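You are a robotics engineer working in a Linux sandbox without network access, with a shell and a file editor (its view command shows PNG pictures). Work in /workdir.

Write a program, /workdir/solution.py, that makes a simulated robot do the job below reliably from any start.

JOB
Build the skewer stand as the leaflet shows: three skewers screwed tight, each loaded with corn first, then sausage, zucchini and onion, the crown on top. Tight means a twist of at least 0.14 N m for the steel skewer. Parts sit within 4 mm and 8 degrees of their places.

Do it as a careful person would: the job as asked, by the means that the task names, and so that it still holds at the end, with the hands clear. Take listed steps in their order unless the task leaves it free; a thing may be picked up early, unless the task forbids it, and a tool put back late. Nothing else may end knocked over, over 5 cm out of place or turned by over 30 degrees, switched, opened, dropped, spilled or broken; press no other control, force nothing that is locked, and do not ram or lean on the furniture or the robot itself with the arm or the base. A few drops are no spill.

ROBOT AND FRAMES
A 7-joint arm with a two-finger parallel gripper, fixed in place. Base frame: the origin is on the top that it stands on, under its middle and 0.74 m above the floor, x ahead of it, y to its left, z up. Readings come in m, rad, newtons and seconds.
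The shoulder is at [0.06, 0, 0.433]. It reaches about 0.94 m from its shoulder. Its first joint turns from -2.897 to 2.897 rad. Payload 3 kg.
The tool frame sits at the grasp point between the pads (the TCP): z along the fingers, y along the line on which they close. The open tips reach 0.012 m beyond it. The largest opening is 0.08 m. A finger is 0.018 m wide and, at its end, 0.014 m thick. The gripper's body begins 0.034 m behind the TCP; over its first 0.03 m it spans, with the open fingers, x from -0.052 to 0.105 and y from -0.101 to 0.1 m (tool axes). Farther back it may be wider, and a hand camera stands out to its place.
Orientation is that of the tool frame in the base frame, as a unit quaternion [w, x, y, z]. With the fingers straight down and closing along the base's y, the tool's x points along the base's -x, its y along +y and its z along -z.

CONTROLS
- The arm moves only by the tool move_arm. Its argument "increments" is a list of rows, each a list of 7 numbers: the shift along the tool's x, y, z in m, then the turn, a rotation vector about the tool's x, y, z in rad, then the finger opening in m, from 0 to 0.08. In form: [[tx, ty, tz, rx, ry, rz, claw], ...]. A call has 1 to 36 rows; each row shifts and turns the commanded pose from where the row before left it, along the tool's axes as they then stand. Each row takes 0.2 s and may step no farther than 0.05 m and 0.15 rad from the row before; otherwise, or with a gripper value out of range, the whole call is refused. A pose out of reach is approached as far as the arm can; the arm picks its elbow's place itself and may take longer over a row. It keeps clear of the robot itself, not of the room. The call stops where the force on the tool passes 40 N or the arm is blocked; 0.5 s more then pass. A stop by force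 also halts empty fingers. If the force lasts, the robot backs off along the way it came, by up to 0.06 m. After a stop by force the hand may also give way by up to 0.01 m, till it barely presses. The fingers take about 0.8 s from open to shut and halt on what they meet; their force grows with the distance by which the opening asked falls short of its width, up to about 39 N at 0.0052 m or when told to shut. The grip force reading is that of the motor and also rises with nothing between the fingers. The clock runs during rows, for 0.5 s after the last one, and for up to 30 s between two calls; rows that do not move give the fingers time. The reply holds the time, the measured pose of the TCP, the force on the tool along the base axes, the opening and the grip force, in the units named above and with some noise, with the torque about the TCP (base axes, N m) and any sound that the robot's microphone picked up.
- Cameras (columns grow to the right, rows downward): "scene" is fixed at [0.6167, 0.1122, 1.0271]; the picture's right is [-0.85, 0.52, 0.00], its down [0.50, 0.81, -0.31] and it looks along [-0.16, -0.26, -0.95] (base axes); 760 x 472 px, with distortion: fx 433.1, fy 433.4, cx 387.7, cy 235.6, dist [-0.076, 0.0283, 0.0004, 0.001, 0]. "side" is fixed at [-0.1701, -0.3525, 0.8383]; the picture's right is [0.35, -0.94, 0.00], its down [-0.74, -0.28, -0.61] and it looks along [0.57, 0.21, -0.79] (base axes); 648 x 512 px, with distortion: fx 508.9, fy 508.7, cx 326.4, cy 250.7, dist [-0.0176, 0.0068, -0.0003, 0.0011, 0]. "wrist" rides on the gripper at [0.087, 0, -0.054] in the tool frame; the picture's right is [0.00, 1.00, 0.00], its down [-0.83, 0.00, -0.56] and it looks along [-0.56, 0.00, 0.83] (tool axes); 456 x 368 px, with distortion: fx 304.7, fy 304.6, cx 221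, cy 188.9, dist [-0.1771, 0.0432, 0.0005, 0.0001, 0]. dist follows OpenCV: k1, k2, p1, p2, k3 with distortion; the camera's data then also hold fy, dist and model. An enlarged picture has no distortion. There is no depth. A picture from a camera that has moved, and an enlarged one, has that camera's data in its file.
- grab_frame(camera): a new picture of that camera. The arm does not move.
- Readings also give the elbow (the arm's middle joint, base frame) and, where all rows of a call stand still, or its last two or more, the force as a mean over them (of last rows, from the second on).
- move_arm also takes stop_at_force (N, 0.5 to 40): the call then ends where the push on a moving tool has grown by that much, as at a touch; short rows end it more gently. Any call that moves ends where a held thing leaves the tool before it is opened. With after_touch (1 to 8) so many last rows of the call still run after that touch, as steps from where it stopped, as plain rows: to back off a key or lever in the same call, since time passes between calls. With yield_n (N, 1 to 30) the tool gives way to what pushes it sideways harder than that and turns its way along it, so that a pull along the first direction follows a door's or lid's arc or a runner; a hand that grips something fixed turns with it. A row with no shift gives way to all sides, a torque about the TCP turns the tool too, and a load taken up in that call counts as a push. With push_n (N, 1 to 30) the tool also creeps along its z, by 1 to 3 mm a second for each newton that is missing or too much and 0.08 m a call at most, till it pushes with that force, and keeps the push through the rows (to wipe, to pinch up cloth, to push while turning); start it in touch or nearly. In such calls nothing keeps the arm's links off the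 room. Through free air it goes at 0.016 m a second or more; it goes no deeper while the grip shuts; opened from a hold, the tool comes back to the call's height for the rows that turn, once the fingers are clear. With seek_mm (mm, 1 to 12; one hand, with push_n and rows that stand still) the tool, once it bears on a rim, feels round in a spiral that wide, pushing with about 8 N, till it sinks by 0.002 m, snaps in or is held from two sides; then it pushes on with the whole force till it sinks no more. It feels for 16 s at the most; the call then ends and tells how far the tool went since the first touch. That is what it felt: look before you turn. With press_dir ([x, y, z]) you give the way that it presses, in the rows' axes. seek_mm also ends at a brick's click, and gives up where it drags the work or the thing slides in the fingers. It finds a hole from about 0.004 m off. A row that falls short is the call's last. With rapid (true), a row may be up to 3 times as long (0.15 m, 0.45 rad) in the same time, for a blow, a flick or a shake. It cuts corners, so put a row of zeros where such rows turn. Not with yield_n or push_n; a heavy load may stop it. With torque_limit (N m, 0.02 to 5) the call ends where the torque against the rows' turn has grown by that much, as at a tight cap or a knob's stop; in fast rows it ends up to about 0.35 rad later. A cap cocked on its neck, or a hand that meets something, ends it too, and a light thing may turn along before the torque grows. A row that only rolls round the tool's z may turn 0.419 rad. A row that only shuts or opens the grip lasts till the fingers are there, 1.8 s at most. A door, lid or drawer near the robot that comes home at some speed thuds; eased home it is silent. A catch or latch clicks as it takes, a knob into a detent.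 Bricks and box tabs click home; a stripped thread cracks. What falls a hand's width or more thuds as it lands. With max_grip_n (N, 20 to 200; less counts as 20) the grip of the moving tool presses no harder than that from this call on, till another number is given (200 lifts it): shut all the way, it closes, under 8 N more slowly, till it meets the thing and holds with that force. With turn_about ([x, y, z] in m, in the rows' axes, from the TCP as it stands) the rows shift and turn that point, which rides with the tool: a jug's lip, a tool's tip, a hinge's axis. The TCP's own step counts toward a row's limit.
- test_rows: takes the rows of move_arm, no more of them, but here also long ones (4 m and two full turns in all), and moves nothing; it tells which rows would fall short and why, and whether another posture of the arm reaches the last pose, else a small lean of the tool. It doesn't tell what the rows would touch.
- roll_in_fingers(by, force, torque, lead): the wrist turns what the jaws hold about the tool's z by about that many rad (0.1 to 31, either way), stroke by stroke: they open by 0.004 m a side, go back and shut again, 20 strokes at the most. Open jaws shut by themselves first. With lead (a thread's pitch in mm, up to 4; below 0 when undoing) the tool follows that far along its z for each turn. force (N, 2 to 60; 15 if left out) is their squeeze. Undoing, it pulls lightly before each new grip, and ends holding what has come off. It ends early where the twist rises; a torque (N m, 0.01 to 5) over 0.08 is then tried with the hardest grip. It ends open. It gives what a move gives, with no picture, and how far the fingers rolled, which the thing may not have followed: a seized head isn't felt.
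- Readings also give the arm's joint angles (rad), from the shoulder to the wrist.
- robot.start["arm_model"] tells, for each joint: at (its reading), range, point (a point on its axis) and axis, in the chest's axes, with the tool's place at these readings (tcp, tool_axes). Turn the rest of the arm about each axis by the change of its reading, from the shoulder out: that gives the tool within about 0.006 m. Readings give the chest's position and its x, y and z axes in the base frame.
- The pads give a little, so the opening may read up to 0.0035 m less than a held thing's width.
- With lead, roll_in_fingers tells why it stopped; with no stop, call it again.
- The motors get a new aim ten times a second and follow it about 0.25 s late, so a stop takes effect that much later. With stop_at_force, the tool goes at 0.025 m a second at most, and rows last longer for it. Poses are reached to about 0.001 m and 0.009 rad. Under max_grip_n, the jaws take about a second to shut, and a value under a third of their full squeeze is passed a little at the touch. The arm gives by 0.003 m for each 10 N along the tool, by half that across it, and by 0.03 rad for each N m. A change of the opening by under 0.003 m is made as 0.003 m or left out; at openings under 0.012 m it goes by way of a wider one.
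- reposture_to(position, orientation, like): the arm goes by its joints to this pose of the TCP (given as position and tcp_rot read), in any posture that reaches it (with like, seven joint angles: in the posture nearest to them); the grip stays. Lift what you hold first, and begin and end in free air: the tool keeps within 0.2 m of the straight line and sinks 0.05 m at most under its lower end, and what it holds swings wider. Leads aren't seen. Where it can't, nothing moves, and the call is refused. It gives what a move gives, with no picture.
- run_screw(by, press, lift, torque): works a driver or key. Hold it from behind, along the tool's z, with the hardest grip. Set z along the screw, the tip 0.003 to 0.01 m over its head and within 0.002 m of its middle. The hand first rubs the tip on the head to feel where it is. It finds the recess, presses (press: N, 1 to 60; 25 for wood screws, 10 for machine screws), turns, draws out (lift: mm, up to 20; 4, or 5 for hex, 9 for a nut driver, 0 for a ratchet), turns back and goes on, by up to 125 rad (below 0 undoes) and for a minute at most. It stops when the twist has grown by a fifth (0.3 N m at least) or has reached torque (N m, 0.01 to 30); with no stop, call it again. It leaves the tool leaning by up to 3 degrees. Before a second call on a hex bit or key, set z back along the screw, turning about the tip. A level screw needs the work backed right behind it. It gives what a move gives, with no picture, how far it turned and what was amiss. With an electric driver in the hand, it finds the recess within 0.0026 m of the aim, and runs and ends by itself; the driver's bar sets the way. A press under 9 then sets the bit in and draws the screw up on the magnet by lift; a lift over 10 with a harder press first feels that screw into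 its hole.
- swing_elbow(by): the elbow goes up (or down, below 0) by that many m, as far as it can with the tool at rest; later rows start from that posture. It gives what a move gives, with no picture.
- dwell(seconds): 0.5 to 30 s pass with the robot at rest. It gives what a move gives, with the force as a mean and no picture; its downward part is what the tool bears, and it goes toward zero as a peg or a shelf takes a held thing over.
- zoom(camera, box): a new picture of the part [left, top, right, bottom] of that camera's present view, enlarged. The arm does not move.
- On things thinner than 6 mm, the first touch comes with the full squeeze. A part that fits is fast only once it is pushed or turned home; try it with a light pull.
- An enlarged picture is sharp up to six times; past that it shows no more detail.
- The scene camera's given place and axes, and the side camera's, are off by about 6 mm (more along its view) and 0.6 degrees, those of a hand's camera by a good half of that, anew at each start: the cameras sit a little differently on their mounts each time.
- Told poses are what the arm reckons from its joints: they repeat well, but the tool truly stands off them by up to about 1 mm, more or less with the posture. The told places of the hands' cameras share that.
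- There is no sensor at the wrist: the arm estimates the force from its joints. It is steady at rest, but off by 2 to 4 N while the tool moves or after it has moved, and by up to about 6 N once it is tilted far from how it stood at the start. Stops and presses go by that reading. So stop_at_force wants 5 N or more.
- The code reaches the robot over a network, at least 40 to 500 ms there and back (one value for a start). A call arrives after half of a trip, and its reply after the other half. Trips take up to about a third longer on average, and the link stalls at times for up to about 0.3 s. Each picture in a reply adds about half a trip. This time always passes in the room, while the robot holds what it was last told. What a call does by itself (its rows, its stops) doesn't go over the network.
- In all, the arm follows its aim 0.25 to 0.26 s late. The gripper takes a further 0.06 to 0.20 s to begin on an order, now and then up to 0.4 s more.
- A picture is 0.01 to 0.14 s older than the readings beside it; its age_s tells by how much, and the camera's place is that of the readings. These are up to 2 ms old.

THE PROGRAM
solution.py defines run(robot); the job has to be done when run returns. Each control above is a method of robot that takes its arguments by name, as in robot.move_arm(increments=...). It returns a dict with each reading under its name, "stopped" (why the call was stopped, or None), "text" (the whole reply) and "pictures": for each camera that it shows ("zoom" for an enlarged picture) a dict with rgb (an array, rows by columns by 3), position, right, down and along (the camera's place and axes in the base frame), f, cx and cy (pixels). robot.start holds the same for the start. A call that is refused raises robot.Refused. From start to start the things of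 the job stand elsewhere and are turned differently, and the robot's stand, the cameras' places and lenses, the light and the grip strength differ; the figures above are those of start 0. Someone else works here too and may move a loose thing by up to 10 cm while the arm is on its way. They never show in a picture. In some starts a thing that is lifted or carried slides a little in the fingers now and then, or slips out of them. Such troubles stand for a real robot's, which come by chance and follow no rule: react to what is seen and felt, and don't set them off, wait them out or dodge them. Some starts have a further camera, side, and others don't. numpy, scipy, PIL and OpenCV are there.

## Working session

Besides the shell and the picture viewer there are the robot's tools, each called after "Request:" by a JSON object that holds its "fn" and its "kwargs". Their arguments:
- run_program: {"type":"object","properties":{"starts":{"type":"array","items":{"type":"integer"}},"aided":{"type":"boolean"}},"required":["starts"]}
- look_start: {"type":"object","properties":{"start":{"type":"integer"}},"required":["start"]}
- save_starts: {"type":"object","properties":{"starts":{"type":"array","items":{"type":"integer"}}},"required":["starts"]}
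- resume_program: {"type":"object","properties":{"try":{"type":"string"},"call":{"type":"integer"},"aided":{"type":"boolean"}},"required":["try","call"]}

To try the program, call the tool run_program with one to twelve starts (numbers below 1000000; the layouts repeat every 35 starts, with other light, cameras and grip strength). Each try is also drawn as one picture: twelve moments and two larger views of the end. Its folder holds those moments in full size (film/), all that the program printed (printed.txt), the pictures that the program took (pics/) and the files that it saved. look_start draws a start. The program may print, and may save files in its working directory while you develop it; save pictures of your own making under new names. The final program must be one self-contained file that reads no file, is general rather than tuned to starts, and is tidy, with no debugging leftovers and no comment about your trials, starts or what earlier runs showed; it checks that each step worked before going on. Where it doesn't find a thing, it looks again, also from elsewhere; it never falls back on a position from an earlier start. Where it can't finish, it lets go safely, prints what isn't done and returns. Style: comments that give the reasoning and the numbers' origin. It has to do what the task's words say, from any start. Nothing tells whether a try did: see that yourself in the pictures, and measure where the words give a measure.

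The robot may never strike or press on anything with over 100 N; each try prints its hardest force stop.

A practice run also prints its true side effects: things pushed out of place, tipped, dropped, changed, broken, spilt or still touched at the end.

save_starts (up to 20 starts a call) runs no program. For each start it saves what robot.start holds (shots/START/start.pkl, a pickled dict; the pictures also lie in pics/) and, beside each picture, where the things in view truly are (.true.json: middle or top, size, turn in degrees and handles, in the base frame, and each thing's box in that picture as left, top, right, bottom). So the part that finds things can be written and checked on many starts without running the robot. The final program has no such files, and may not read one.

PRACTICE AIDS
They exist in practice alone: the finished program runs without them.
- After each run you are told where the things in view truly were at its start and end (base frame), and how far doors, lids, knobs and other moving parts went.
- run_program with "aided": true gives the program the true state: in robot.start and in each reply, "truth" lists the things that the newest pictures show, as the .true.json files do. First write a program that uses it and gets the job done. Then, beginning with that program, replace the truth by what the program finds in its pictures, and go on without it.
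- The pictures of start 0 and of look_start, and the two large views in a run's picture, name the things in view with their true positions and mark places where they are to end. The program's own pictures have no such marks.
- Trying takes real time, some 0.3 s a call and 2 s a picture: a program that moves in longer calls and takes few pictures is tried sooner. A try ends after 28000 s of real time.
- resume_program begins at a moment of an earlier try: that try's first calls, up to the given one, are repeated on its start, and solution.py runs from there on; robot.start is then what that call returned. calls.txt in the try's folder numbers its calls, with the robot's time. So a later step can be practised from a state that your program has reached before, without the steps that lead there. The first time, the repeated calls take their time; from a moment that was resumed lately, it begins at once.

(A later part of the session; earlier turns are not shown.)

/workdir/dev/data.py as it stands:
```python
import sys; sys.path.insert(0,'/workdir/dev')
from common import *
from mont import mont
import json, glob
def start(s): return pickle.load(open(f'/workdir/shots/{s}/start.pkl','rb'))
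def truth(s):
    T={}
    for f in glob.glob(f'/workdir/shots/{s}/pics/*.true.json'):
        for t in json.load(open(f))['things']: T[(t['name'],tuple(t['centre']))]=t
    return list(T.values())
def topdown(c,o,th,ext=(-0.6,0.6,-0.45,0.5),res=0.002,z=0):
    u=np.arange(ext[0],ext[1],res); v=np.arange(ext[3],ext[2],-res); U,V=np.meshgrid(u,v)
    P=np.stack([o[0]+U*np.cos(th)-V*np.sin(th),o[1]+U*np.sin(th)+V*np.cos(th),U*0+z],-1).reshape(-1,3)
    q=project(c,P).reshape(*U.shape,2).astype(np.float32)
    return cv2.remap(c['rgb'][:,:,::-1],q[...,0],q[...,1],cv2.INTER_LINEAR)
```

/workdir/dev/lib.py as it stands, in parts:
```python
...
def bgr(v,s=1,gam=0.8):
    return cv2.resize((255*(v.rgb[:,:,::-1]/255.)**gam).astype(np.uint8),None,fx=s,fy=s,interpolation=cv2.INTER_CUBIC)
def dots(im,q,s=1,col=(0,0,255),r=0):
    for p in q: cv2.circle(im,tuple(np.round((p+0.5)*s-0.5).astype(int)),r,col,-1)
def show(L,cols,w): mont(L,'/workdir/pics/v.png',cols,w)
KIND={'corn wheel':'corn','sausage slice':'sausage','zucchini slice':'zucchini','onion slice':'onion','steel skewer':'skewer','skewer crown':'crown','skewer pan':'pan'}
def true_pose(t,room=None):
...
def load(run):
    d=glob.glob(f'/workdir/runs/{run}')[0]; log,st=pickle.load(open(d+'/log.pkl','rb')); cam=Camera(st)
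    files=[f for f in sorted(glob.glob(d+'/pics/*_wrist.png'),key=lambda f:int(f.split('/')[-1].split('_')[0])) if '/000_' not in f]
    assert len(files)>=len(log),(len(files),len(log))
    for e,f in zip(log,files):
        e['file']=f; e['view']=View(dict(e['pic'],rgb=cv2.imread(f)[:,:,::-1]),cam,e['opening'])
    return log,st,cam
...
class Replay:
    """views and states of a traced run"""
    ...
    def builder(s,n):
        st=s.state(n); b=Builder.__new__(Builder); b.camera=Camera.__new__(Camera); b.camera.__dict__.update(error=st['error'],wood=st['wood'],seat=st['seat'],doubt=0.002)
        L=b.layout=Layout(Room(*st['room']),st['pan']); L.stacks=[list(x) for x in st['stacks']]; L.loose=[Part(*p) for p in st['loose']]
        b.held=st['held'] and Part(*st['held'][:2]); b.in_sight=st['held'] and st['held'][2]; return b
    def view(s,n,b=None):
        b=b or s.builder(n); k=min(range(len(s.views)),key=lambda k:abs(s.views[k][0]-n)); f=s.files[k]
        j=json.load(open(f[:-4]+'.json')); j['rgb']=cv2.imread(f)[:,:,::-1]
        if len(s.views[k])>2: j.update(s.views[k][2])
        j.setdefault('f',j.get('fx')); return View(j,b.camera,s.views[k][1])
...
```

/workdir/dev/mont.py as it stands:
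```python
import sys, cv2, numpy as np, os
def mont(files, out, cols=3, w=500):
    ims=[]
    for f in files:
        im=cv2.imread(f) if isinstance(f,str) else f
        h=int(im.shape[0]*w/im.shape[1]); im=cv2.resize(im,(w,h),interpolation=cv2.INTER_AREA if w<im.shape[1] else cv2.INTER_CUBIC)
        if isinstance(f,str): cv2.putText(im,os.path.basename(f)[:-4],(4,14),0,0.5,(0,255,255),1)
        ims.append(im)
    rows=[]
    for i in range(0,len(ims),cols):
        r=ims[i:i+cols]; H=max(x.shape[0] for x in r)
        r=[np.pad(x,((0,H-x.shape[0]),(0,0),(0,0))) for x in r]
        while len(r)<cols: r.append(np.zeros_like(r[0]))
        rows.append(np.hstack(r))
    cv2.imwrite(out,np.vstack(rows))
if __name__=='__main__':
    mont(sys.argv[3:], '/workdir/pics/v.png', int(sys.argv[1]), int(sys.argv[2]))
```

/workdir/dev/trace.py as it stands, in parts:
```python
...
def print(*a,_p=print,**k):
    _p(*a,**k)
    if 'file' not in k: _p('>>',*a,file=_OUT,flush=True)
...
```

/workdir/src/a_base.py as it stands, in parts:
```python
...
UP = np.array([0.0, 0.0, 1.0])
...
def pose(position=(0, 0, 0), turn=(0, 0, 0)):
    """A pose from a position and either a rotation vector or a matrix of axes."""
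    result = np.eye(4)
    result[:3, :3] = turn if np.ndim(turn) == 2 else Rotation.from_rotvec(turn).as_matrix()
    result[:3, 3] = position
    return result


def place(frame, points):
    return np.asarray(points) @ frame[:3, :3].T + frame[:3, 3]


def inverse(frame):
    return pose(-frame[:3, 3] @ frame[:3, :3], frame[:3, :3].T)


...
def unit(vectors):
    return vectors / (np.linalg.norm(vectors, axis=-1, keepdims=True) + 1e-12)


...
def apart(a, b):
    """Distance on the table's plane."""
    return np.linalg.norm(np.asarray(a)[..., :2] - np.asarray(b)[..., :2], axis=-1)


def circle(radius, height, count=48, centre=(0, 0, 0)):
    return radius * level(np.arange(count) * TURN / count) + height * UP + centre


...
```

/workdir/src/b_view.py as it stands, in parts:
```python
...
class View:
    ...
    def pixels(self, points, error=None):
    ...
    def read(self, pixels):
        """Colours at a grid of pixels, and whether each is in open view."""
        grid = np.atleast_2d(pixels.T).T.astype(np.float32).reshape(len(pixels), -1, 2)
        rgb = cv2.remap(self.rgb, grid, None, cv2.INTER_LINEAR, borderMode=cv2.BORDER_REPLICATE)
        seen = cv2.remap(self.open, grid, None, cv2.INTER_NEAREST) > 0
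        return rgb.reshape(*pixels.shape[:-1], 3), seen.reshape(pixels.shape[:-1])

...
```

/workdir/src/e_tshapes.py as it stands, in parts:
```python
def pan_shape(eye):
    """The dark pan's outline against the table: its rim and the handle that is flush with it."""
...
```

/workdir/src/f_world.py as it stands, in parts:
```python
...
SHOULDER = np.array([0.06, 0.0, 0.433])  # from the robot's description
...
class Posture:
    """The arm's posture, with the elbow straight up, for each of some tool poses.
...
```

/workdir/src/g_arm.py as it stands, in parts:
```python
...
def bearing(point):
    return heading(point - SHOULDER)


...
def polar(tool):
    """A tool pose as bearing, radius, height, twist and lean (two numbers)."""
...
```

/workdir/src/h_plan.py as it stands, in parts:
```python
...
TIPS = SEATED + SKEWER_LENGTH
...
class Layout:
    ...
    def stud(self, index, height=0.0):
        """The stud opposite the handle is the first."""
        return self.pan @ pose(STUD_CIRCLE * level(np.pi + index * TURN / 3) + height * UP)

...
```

```bash
cd /workdir/dev; cat >> lib.py <<'E'
def fk(s,q):
    """joint points and axes in the base frame"""
    m=pickle.load(open(f'/workdir/shots/{s}/start.pkl','rb'))['arm_model']; T=pose((0,0,0.433)); pts=[];axs=[]
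    for k in range(7):
        p,a=np.array(m['point'][k]),unit(np.array(m['axis'][k])); pts.append(place(T,p)); axs.append(T[:3,:3]@a)
        T=T@pose(p,a*(q[k]-m['at'][k]))@pose(-p)
    return np.array(pts),np.array(axs),T@pose(m['tcp'],np.transpose(m['tool_axes']))
def tool_of(c): w,x,y,z=c[4]; return pose(c[3],Rotation.from_quat([x,y,z,w]).as_matrix())
E
cat > t30.py <<'E'
exec(open('lib.py').read())
R=Replay('020_start2'); b=R.builder(217); tips=np.array([b.layout.stud(i,TIPS)[:3,3] for i in range(3)]); print(tips)
for c in R.calls:
    if c[0] in (216,218,225,232,239):
        p,a,T=fk(2,c[5]); P=Posture(tool_of(c)[None]); print(c[0],c[3],np.round(c[5],2),'wrist',p[5].round(3),'model',P.balls[0,0].round(3),'hinge',a[5].round(2),'model',((P.balls[0,1]-P.balls[0,0])/0.075).round(2))
        F=np.array([np.cross(a[5],a[4]),a[5],a[4]]); print('   tips in link5 axes',((tips-p[5])@F.T).round(3).tolist())
# how far does the model's wrist lie from the true one, over all calls
for run,s in (('020_start2',2),('020_start3',3),('020_start5',5),('020_start0',0)):
    R=Replay(run); E=[]
    for c in R.calls:
        if c[5] is None or c[3][2]>0.1: continue
        p,a,T=fk(s,c[5]); P=Posture(tool_of(c)[None]); h=(P.balls[0,1]-P.balls[0,0])/0.075
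        E.append((round(float(np.arctan2(np.cross(h,a[5])@-T[:3,2],h@a[5])),2),round(c[5][2],2),round(float(apart(c[3],SHOULDER)),2)))
    print(run,sorted(set((round(x,1),round(y,1),z) for x,y,z in E)))
E
OMP_NUM_THREADS=1 python3 t30.py
```

```text
[[0.4582 0.0084 0.17  ]
 [0.4391 0.0786 0.17  ]
 [0.3879 0.027  0.17  ]]
216 [0.6076, 0.0653, 0.0714] [ 0.41  0.74 -0.31  2.2  -0.53  0.02 -1.76] wrist [0.494 0.043 0.264] model [0.488 0.049 0.261] hinge [-0.63  0.72 -0.29] model [0.5  0.86 0.13]
   tips in link5 axes [[0.057, 0.025, 0.086], [0.023, 0.087, 0.07], [0.095, 0.083, 0.066]]
218 [0.6128, 0.0681, 0.0457] [ 0.42  0.83 -0.31  2.15 -0.52 -0.01 -1.73] wrist [0.499 0.044 0.238] model [0.495 0.05  0.236] hinge [-0.65  0.71 -0.29] model [0.47 0.87 0.11]
   tips in link5 axes [[0.057, 0.021, 0.062], [0.023, 0.083, 0.045], [0.096, 0.08, 0.042]]
225 [0.6074, 0.0696, 0.0601] [ 0.43  0.78 -0.32  2.18 -0.56  0.01 -1.71] wrist [0.496 0.045 0.254] model [0.49  0.052 0.251] hinge [-0.67  0.69 -0.3 ] model [0.51 0.85 0.13]
   tips in link5 axes [[0.057, 0.025, 0.077], [0.021, 0.085, 0.06], [0.093, 0.084, 0.057]]
232 [0.612, 0.0673, 0.0417] [ 0.42  0.83 -0.31  2.13 -0.56  0.04 -1.58] wrist [0.504 0.046 0.237] model [0.499 0.052 0.236] hinge [-0.67  0.68 -0.3 ] model [-0.74  0.66 -0.13]
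   tips in link5 axes [[0.062, 0.025, 0.06], [0.026, 0.085, 0.043], [0.099, 0.085, 0.039]]
239 [0.6074, 0.0633, 0.0271] [ 0.4   0.87 -0.24  1.99 -0.25  0.42 -0.97] wrist [0.538 0.086 0.24 ] model [0.542 0.079 0.242] hinge [-0.46  0.85 -0.24] model [-0.54  0.83 -0.13]
   tips in link5 axes [[0.122, -0.012, 0.046], [0.102, 0.056, 0.034], [0.17, 0.036, 0.022]]
020_start2 [(-1.3, -0.2, 0.23), (-0.9, 2.6, 0.37), (-0.7, -0.3, 0.24), (-0.3, -0.3, 0.4), (-0.2, -0.3, 0.39), (-0.2, -0.2, 0.34), (-0.1, -0.3, 0.56), (-0.1, -0.2, 0.55), (0.0, -0.3, 0.55), (1.3, -0.3, 0.55), (1.3, -0.3, 0.56), (1.4, -0.3, 0.55)]
020_start3 [(-0.6, -0.9, 0.43), (-0.5, 0.3, 0.28), (-0.5, 0.4, 0.28), (-0.4, -0.1, 0.39), (-0.3, -0.0, 0.39), (-0.2, -0.4, 0.4), (-0.2, -0.3, 0.36), (-0.2, -0.3, 0.4), (-0.2, -0.2, 0.36), (-0.2, -0.1, 0.59), (-0.2, -0.0, 0.39)]
020_start5 [(-1.2, -0.3, 0.32), (-1.1, -1.1, 0.32), (-1.1, -0.9, 0.32), (-0.5, -0.3, 0.38), (-0.4, -0.4, 0.39), (-0.4, -0.3, 0.38), (-0.4, -0.3, 0.39), (-0.4, -0.3, 0.4), (-0.4, -0.2, 0.38), (-0.3, -0.3, 0.4), (-0.3, -0.2, 0.38), (-0.3, -0.2, 0.4), (-0.3, -0.1, 0.38), (-0.2, -0.3, 0.33), (-0.2, -0.2, 0.33), (-0.2, -0.2, 0.4), (-0.2, -0.2, 0.58), (-0.2, -0.2, 0.59), (-0.2, -0.1, 0.25), (-0.0, -0.2, 0.31), (-0.0, -0.1, 0.31)]
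020_start0 [(-1.1, 2.5, 0.34), (1.0, 0.5, 0.34), (1.1, 0.9, 0.34)]
```

```bash
cd /workdir/dev; cat > t31.py <<'E'
exec(open('lib.py').read())
A=[]
for run,s in (('020_start2',2),('020_start3',3),('020_start5',5),('020_start0',0)):
    R=Replay(run)
    for c in R.calls:
        if c[5] is None or c[2]!='move_arm' or c[3][2]>0.26: continue
        p,a,T=fk(s,c[5]); out=unit(p[5]-SHOULDER); left=unit(np.cross(UP,out)); above=np.cross(out,left)
        e=p[3]-SHOULDER; psi=np.arctan2(e@left,e@above)
        A.append((s,c[0],apart(c[3],SHOULDER),np.linalg.norm(p[5]-SHOULDER),psi,c[5][2],c[5][4],c[5][5],bearing(np.array(c[3])),polar(tool_of(c))[3]))
A=np.array(A)
for lo,hi in ((0.2,0.26),(0.26,0.3),(0.3,0.36),(0.36,0.42),(0.42,0.5),(0.5,0.8)):
    m=(A[:,3]>lo)&(A[:,3]<=hi)
    if m.any(): print('span',lo,hi,m.sum(),'psi',np.percentile(A[m,4],[0,5,25,50,75,95,100]).round(2),'q5',np.percentile(A[m,6],[0,5,50,95,100]).round(2))
for r in A[abs(A[:,4]-0.15)>0.45][::3]: print(r.round(2))
E
OMP_NUM_THREADS=1 python3 t31.py
```

```text
span 0.2 0.26 141 psi [-0.39 -0.19 -0.1   0.02  0.06  0.13  0.33] q5 [-0.78 -0.68 -0.05  0.6   0.82]
span 0.26 0.3 170 psi [-0.7  -0.22 -0.05  0.03  0.04  0.23  0.92] q5 [-1.2  -1.1  -0.45  0.73  1.35]
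span 0.3 0.36 170 psi [-0.69 -0.66 -0.19  0.02  0.06  0.22  0.92] q5 [-1.64 -1.33  0.08  0.93  1.76]
span 0.36 0.42 122 psi [-0.06 -0.02  0.07  0.13  0.18  0.24  0.89] q5 [-0.39 -0.24  0.3   0.76  0.81]
span 0.42 0.5 113 psi [-0.38 -0.04  0.01  0.11  0.22  0.31  0.86] q5 [-0.91 -0.67  0.09  0.7   0.85]
span 0.5 0.8 68 psi [-0.47 -0.31 -0.1   0.08  0.19  0.88  0.89] q5 [-0.96 -0.75  0.15  1.01  1.06]
[ 2.   56.    0.6   0.52 -0.31  0.66 -0.46  0.76  0.46  0.  ]
[  2.   147.     0.4    0.34  -0.4   -2.1   -1.01   0.46   0.02   2.99]
[  2.   150.     0.4    0.36  -0.65  -2.01  -1.3    0.65   0.02   2.99]
[  2.   153.     0.4    0.36  -0.66  -2.    -1.3    0.68   0.02   2.99]
[  2.   156.     0.4    0.34  -0.65  -1.71  -1.11   0.74   0.02   2.99]
[  2.   187.     0.39   0.33  -0.41  -2.06  -1.06   0.47   0.2    2.81]
[  2.   190.     0.39   0.35  -0.68  -1.97  -1.35   0.69   0.2    2.81]
[  2.   193.     0.39   0.35  -0.68  -1.98  -1.36   0.68   0.2    2.81]
[  2.   430.     0.6    0.53  -0.3    0.64  -0.78   0.92   0.88   1.57]
[ 3.   80.    0.36  0.32 -0.52 -2.02 -1.29  0.53 -1.03  2.86]
[ 3.   83.    0.36  0.32 -0.54 -2.01 -1.3   0.54 -1.03  2.85]
[ 3.   86.    0.36  0.29 -0.53 -1.59 -1.06  0.62 -1.03  2.85]
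[  3.   129.     0.43   0.52   0.89  -0.89   0.96   1.21  -1.03  -0.11]
[  3.   135.     0.43   0.52   0.87  -0.88   1.04   1.26  -1.04  -0.36]
[  3.   158.     0.4    0.36  -0.63  -2.02  -1.28   0.65  -0.87   2.97]
[  3.   161.     0.4    0.36  -0.64  -2.02  -1.29   0.66  -0.87   2.97]
[  3.   186.     0.28   0.29  -0.34   0.33   0.52  -0.49  -0.62  -0.56]
[ 5.   53.    0.33  0.38  0.89 -1.51  0.77  1.43 -0.35  0.  ]
[ 5.   61.    0.32  0.27  0.92 -1.57  1.35  0.95  0.36 -0.99]
[ 5.   65.    0.32  0.27  0.66 -1.63  1.19  0.72  0.36  0.6 ]
[ 5.   72.    0.32  0.27  0.72 -1.61  1.23  0.78  0.36  2.2 ]
[ 0.   78.    0.34  0.33 -0.6   0.9  -1.6   0.55 -0.73  2.2 ]
[ 0.   82.    0.34  0.33 -0.69  0.97 -1.64  0.63 -0.73  3.09]
[ 0.   96.    0.32  0.25 -0.32 -1.3  -0.47  0.46 -1.38  2.04]
```

```bash
cd /workdir/dev; cat > t32.py <<'E'
exec(open('lib.py').read())
for run,s in (('020_start2',2),('020_start3',3),('020_start5',5)):
    R=Replay(run); C=R.calls
    for i,c in enumerate(C):
        if c[2]=='dwell' and C[i-1][2]!='dwell' and C[i-1][8]<0.03:
            print(run,c[0],' '.join('%s%.2f'%(d[2][0],np.array(d[7])@tool_of(d)[:3,2]) for d in C[i-4:i+9] if d[7] is not None),' q7',np.round([d[5][6] for d in (C[i-4],C[i-3],C[i-2],C[i-1],C[i+3],C[i+4])],2), 'o',c[8])
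E
OMP_NUM_THREADS=1 python3 t32.py; grep -n torque_limit *.py | cut -c1-200
```

```text
020_start2 126 m0.05 m0.01 m-0.00 m-0.39 d-0.41 d-0.39 d-0.36 m-0.07 m0.05 d0.04 d0.04 d0.05 m0.17  q7 [ 0.06 -0.05 -0.05 -0.    0.    0.02] o 0.0282
020_start2 165 m-0.15 m-0.07 m-0.09 m-0.40 d-0.34 d-0.33 d-0.35 m-0.13 m0.06 d0.06 d0.06 d0.05 m0.04  q7 [0.18 0.02 0.02 0.08 0.09 0.1 ] o 0.0282
020_start2 204 m0.09 m-0.01 m0.04 m0.02 d0.06 d0.02 d0.07 m0.06 m0.10 d0.10 d0.10 d0.09 m0.25  q7 [-0.64 -0.66 -0.66 -0.6  -0.6  -0.58] o 0.0278
020_start3 95 m0.01 m-0.05 m-0.14 m-0.41 d-0.37 d-0.32 d-0.41 m-0.01 m0.06 d0.02 d0.02 d0.03 m0.06  q7 [-0.1  -0.15 -0.15 -0.11 -0.12 -0.07] o 0.0278
020_start3 131 m-0.10 m-0.14 m-0.21 m-0.37 d-0.43 d-0.37 d-0.38 m-0.09 m-0.05 d-0.05 d-0.05 d-0.05 m0.04  q7 [-0.44 -0.47 -0.47 -0.37 -0.35 -0.32] o 0.0282
020_start3 172 m0.05 m0.02 m0.12 m0.17 d0.11 d0.15 d0.40 m0.02 m0.06 d0.06 d0.07 d0.07 m0.09  q7 [-0.76 -0.73 -0.73 -0.68 -0.68 -0.66] o 0.0278
020_start5 119 m0.17 m-0.01 m-0.06 m-0.35 d-0.35 d-0.34 d-0.33 m-0.09 m-0.03 d-0.03 d-0.04 d-0.05 m0.01  q7 [0.23 0.02 0.   0.02 0.03 0.06] o 0.028
020_start5 193 m0.08 m-0.08 m-0.05 m-0.20 d-0.20 d-0.20 d-0.20 m-0.06 m-0.10 d-0.10 d-0.09 d-0.09 m0.04  q7 [-0.51 -0.41 -0.41 -0.38 -0.38 -0.37] o 0.028
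020_start5 248 m0.03 m0.12 m0.16 m-0.03 d0.20 d0.23 d0.18 m0.03 m0.13 d0.13 d0.13 d0.12 m-0.04  q7 [-0.4  -0.55 -0.55 -0.49 -0.48 -0.49] o 0.028
e5.py:21:        mv([[0,0,0,0,0,0.03,0.016]]*10, 'free limit %g' % lim, torque_limit=lim)
e5.py:25:        mv([[0,0,0,0,0,0.03,0.0]]*12, 'limit %g' % lim, torque_limit=lim)
e6.py:16:                hits.append(int(bool(mv([[0,0,0,0,0,0.03,claw]]*3, torque_limit=lim)['stopped'])))
```

```bash
cd /workdir/dev; cat > t33.py <<'E'
exec(open('lib.py').read())
for run,rngs in (('020_start5',((175,201),(235,256))),('020_start2',((149,173),(188,212))),('020_start3',((118,139),(156,180)))):
    R=Replay(run)
    for a,b in rngs:
        cs=[c for c in R.calls if a<=c[0]<=b and c[10]]; p=cs[0][3]
        print(run,a,[(c[0],t['yaw'],t['centre'][2]) for c in cs for t in c[10] if t['name']=='steel skewer' and apart(t['centre'],p)<0.02 and (c[0]<a+13 or c[0]==b)])
        d=[c for c in R.calls if a<=c[0]<=b and c[2]=='dwell'][0]; i=R.calls.index(d); T=tool_of(d)
        print('   up in tool',T[2,:3].round(2)); B=R.builder(b)
        print('   rods in tool at z=.17',[place(inverse(T),B.layout.stud(k,0.17)[:3,3]).round(3).tolist() for k in range(3)])
        for c in R.calls[i-3:i+6]: print('     ',c[2][:5],c[6],c[7],c[8])
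E
OMP_NUM_THREADS=1 python3 t33.py | cut -c1-420
```

```text
020_start5 175 [(175, -49.0, 0.095), (176, -167.0, 0.095), (177, 73.0, 0.094), (178, -46.0, 0.094), (179, -163.0, 0.094), (180, 78.0, 0.093), (181, -42.0, 0.093), (182, -159.0, 0.093), (183, 83.0, 0.092), (184, -24.0, 0.092), (185, -28.0, 0.092), (186, -29.0, 0.092), (187, -29.0, 0.092), (201, -39.0, 0.092)]
   up in tool [ 0.53  0.12 -0.84]
   rods in tool at z=.17 [[0.079, 0.017, -0.113], [0.032, 0.067, -0.135], [0.09, 0.087, -0.096]]
      move_ [-1.2, -0.2, 0.0] [0.11, -0.08, 0.09] 0.0398
      move_ [-4.0, 1.6, 0.5] [0.15, -0.08, 0.05] 0.028
      move_ [-2.6, 0.4, -0.2] [0.06, 0.16, 0.14] 0.028
      dwell [-2.4, 0.3, -0.3] [0.06, 0.16, 0.14] 0.028
      dwell [-2.4, 0.2, -0.2] [0.06, 0.14, 0.15] 0.028
      dwell [-2.3, 0.3, -0.3] [0.05, 0.14, 0.15] 0.028
      move_ [-0.2, 0.1, -0.6] [0.03, 0.13, 0.0] 0.0398
      move_ [0.6, -0.3, -1.8] [0.0, 0.21, 0.04] 0.0398
      dwell [0.5, -0.2, -1.7] [0.0, 0.21, 0.03] 0.0398
020_start5 235 [(235, -4.0, 0.095), (236, 122.0, 0.094), (237, -105.0, 0.094), (238, 17.0, 0.093), (239, 142.0, 0.093), (240, 15.0, 0.092), (241, 15.0, 0.092), (242, 15.0, 0.092), (243, 15.0, 0.092), (244, 15.0, 0.092), (245, 15.0, 0.092), (246, 15.0, 0.092), (247, 5.0, 0.092), (256, 5.0, 0.092)]
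   up in tool [ 0.52  0.11 -0.84]
   rods in tool at z=.17 [[0.119, -0.043, -0.096], [0.079, 0.015, -0.113], [0.139, 0.024, -0.075]]
      move_ [-1.2, 0.6, -1.2] [-0.03, 0.09, -0.17] 0.0398
      move_ [-4.3, 2.0, -0.2] [-0.03, 0.0, -0.18] 0.028
      move_ [-8.4, 2.7, 1.6] [0.08, -0.16, 0.05] 0.028
      dwell [-7.2, 2.5, 1.1] [-0.08, -0.08, -0.17] 0.028
      dwell [-7.2, 2.5, 1.0] [-0.12, -0.12, -0.17] 0.028
      dwell [-7.2, 2.4, 1.0] [-0.07, -0.08, -0.15] 0.028
      move_ [-1.0, 0.2, -0.6] [0.14, 0.04, -0.12] 0.0398
      move_ [-0.8, 0.7, -1.0] [-0.02, -0.03, -0.13] 0.0398
      dwell [-0.5, 0.4, -1.0] [0.01, -0.02, -0.15] 0.0398
020_start2 149 [(149, 43.0, 0.095), (150, 168.0, 0.094), (151, -72.0, 0.094), (152, 50.0, 0.093), (153, 170.0, 0.092), (154, 64.0, 0.092), (155, 64.0, 0.092), (156, 64.0, 0.092), (157, 64.0, 0.092), (158, 64.0, 0.092), (159, 64.0, 0.092), (160, 64.0, 0.092), (161, 64.0, 0.092), (173, 53.0, 0.092)]
   up in tool [ 0.52 -0.11 -0.85]
   rods in tool at z=.17 [[0.079, -0.016, -0.113], [0.125, 0.036, -0.092], [0.138, -0.033, -0.075]]
      move_ [0.4, -2.2, -0.4] [0.35, 0.16, -0.13] 0.0397
      move_ [-1.2, -4.1, 0.6] [0.36, 0.14, -0.11] 0.0282
      move_ [-0.1, -1.7, 0.1] [0.58, 0.09, 0.14] 0.0282
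      dwell [0.4, -1.4, 0.0] [0.55, 0.08, 0.09] 0.0282
      dwell [0.6, -1.3, -0.1] [0.54, 0.08, 0.08] 0.0282
      dwell [0.7, -1.3, -0.1] [0.56, 0.07, 0.09] 0.0282
      move_ [0.5, -0.2, -0.8] [0.3, 0.15, 0.0] 0.04
      move_ [1.2, -0.5, -0.6] [0.24, 0.26, -0.15] 0.04
      dwell [1.2, -0.5, -0.7] [0.24, 0.26, -0.15] 0.04
020_start2 188 [(188, 91.0, 0.095), (189, -146.0, 0.094), (190, -25.0, 0.094), (191, 101.0, 0.093), (192, -137.0, 0.092), (193, 112.0, 0.092), (194, 112.0, 0.092), (195, 112.0, 0.092), (196, 112.0, 0.092), (197, 112.0, 0.092), (198, 112.0, 0.092), (199, 112.0, 0.092), (200, 112.0, 0.092), (212, 101.0, 0.092)]
   up in tool [ 0.53  0.12 -0.84]
   rods in tool at z=.17 [[0.12, -0.042, -0.095], [0.079, 0.015, -0.113], [0.139, 0.025, -0.074]]
      move_ [-0.2, -2.2, 0.8] [0.37, 0.0, -0.13] 0.0397
      move_ [-7.3, 1.0, 1.8] [0.2, -0.12, -0.07] 0.0278
      move_ [-8.0, 1.6, 3.0] [0.17, -0.17, -0.03] 0.0278
      dwell [-7.5, 1.5, 2.2] [0.18, -0.19, -0.07] 0.0278
      dwell [-7.6, 1.5, 3.4] [0.17, -0.09, -0.07] 0.0278
      dwell [-7.1, 1.3, 1.7] [0.17, -0.18, -0.09] 0.0278
      move_ [-0.1, -1.3, 0.3] [0.18, -0.03, -0.14] 0.0397
      move_ [-0.3, -0.7, -0.9] [0.03, 0.08, -0.16] 0.0397
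      dwell [-0.3, -0.6, -0.9] [0.03, 0.08, -0.16] 0.0397
020_start3 118 [(118, 35.0, 0.095), (119, 155.0, 0.094), (120, -84.0, 0.094), (121, 39.0, 0.093), (122, 159.0, 0.092), (123, 54.0, 0.092), (124, 53.0, 0.092), (125, 53.0, 0.092), (126, 53.0, 0.092), (127, 53.0, 0.092), (128, 53.0, 0.092), (129, 53.0, 0.092), (130, 43.0, 0.092), (139, 43.0, 0.092)]
   up in tool [ 0.52 -0.11 -0.84]
   rods in tool at z=.17 [[0.079, -0.017, -0.113], [0.125, 0.035, -0.091], [0.138, -0.034, -0.074]]
      move_ [1.5, 2.2, -0.1] [-0.27, 0.02, 0.28] 0.0397
      move_ [1.7, 2.4, 0.0] [-0.22, -0.07, 0.3] 0.0282
      move_ [0.8, 1.9, 0.6] [-0.1, -0.21, 0.35] 0.0282
      dwell [0.9, 1.8, 0.8] [-0.09, -0.27, 0.38] 0.0282
      dwell [1.0, 2.0, 0.8] [-0.11, -0.23, 0.34] 0.0282
      dwell [1.0, 1.9, 0.9] [-0.1, -0.25, 0.34] 0.0282
      move_ [1.0, 1.7, 0.7] [-0.25, 0.02, 0.19] 0.04
      move_ [1.4, 2.8, -0.2] [-0.36, -0.04, 0.12] 0.04
      dwell [1.5, 2.9, 0.0] [-0.37, -0.04, 0.13] 0.04
020_start3 156 [(156, 12.0, 0.095), (157, 133.0, 0.094), (158, -106.0, 0.094), (159, 14.0, 0.093), (160, 136.0, 0.092), (161, 29.0, 0.092), (162, 29.0, 0.092), (163, 29.0, 0.092), (164, 29.0, 0.092), (165, 29.0, 0.092), (166, 29.0, 0.092), (167, 29.0, 0.092), (168, 29.0, 0.092), (180, 19.0, 0.092)]
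   up in tool [ 0.52  0.11 -0.85]
   rods in tool at z=.17 [[0.119, -0.042, -0.096], [0.078, 0.015, -0.114], [0.139, 0.024, -0.075]]
      move_ [0.5, 1.9, 0.2] [-0.47, -0.05, 0.28] 0.0397
      move_ [-0.6, 3.4, 0.8] [-0.57, -0.1, 0.23] 0.0278
      move_ [0.3, 4.8, 3.3] [-0.88, -0.24, 0.35] 0.0278
      dwell [0.8, 5.0, 4.6] [-0.59, -0.1, 0.24] 0.0278
      dwell [1.0, 3.8, 2.8] [-0.56, -0.1, 0.17] 0.0278
      dwell [0.5, 4.0, 1.8] [-1.07, -0.23, 0.19] 0.0278
      move_ [0.8, 2.1, 1.1] [-0.36, -0.1, 0.2] 0.0397
      move_ [2.3, 3.2, 0.6] [-0.51, 0.01, 0.25] 0.0397
      dwell [2.3, 3.4, 0.7] [-0.52, -0.01, 0.25] 0.0397
```

```bash
cd /workdir/dev; cat > t34.py <<'E'
exec(open('lib.py').read())
L=[]
for run,ns in (('020_start5',(61,89,139,213)),('020_start2',(146,186,245,274))):
    R=Replay(run)
    for n in ns:
        b=R.builder(max(n,80)); v=R.view(n,b); P=b.layout.pan
        pts=np.vstack([place(P,pan_shape(place(inverse(P),v.eye))[:,:3])]+[place(b.layout.stud(k),circle(0.003,0.025,8) if not b.layout.stacks[k] else circle(0.0135,0.032,16)) for k in range(3)])
        im=bgr(v,1,0.7); dots(im,v.pixels(pts)); L.append(im)
show(L,4,456)
E
OMP_NUM_THREADS=1 python3 t34.py
```

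```text
(no output)
```

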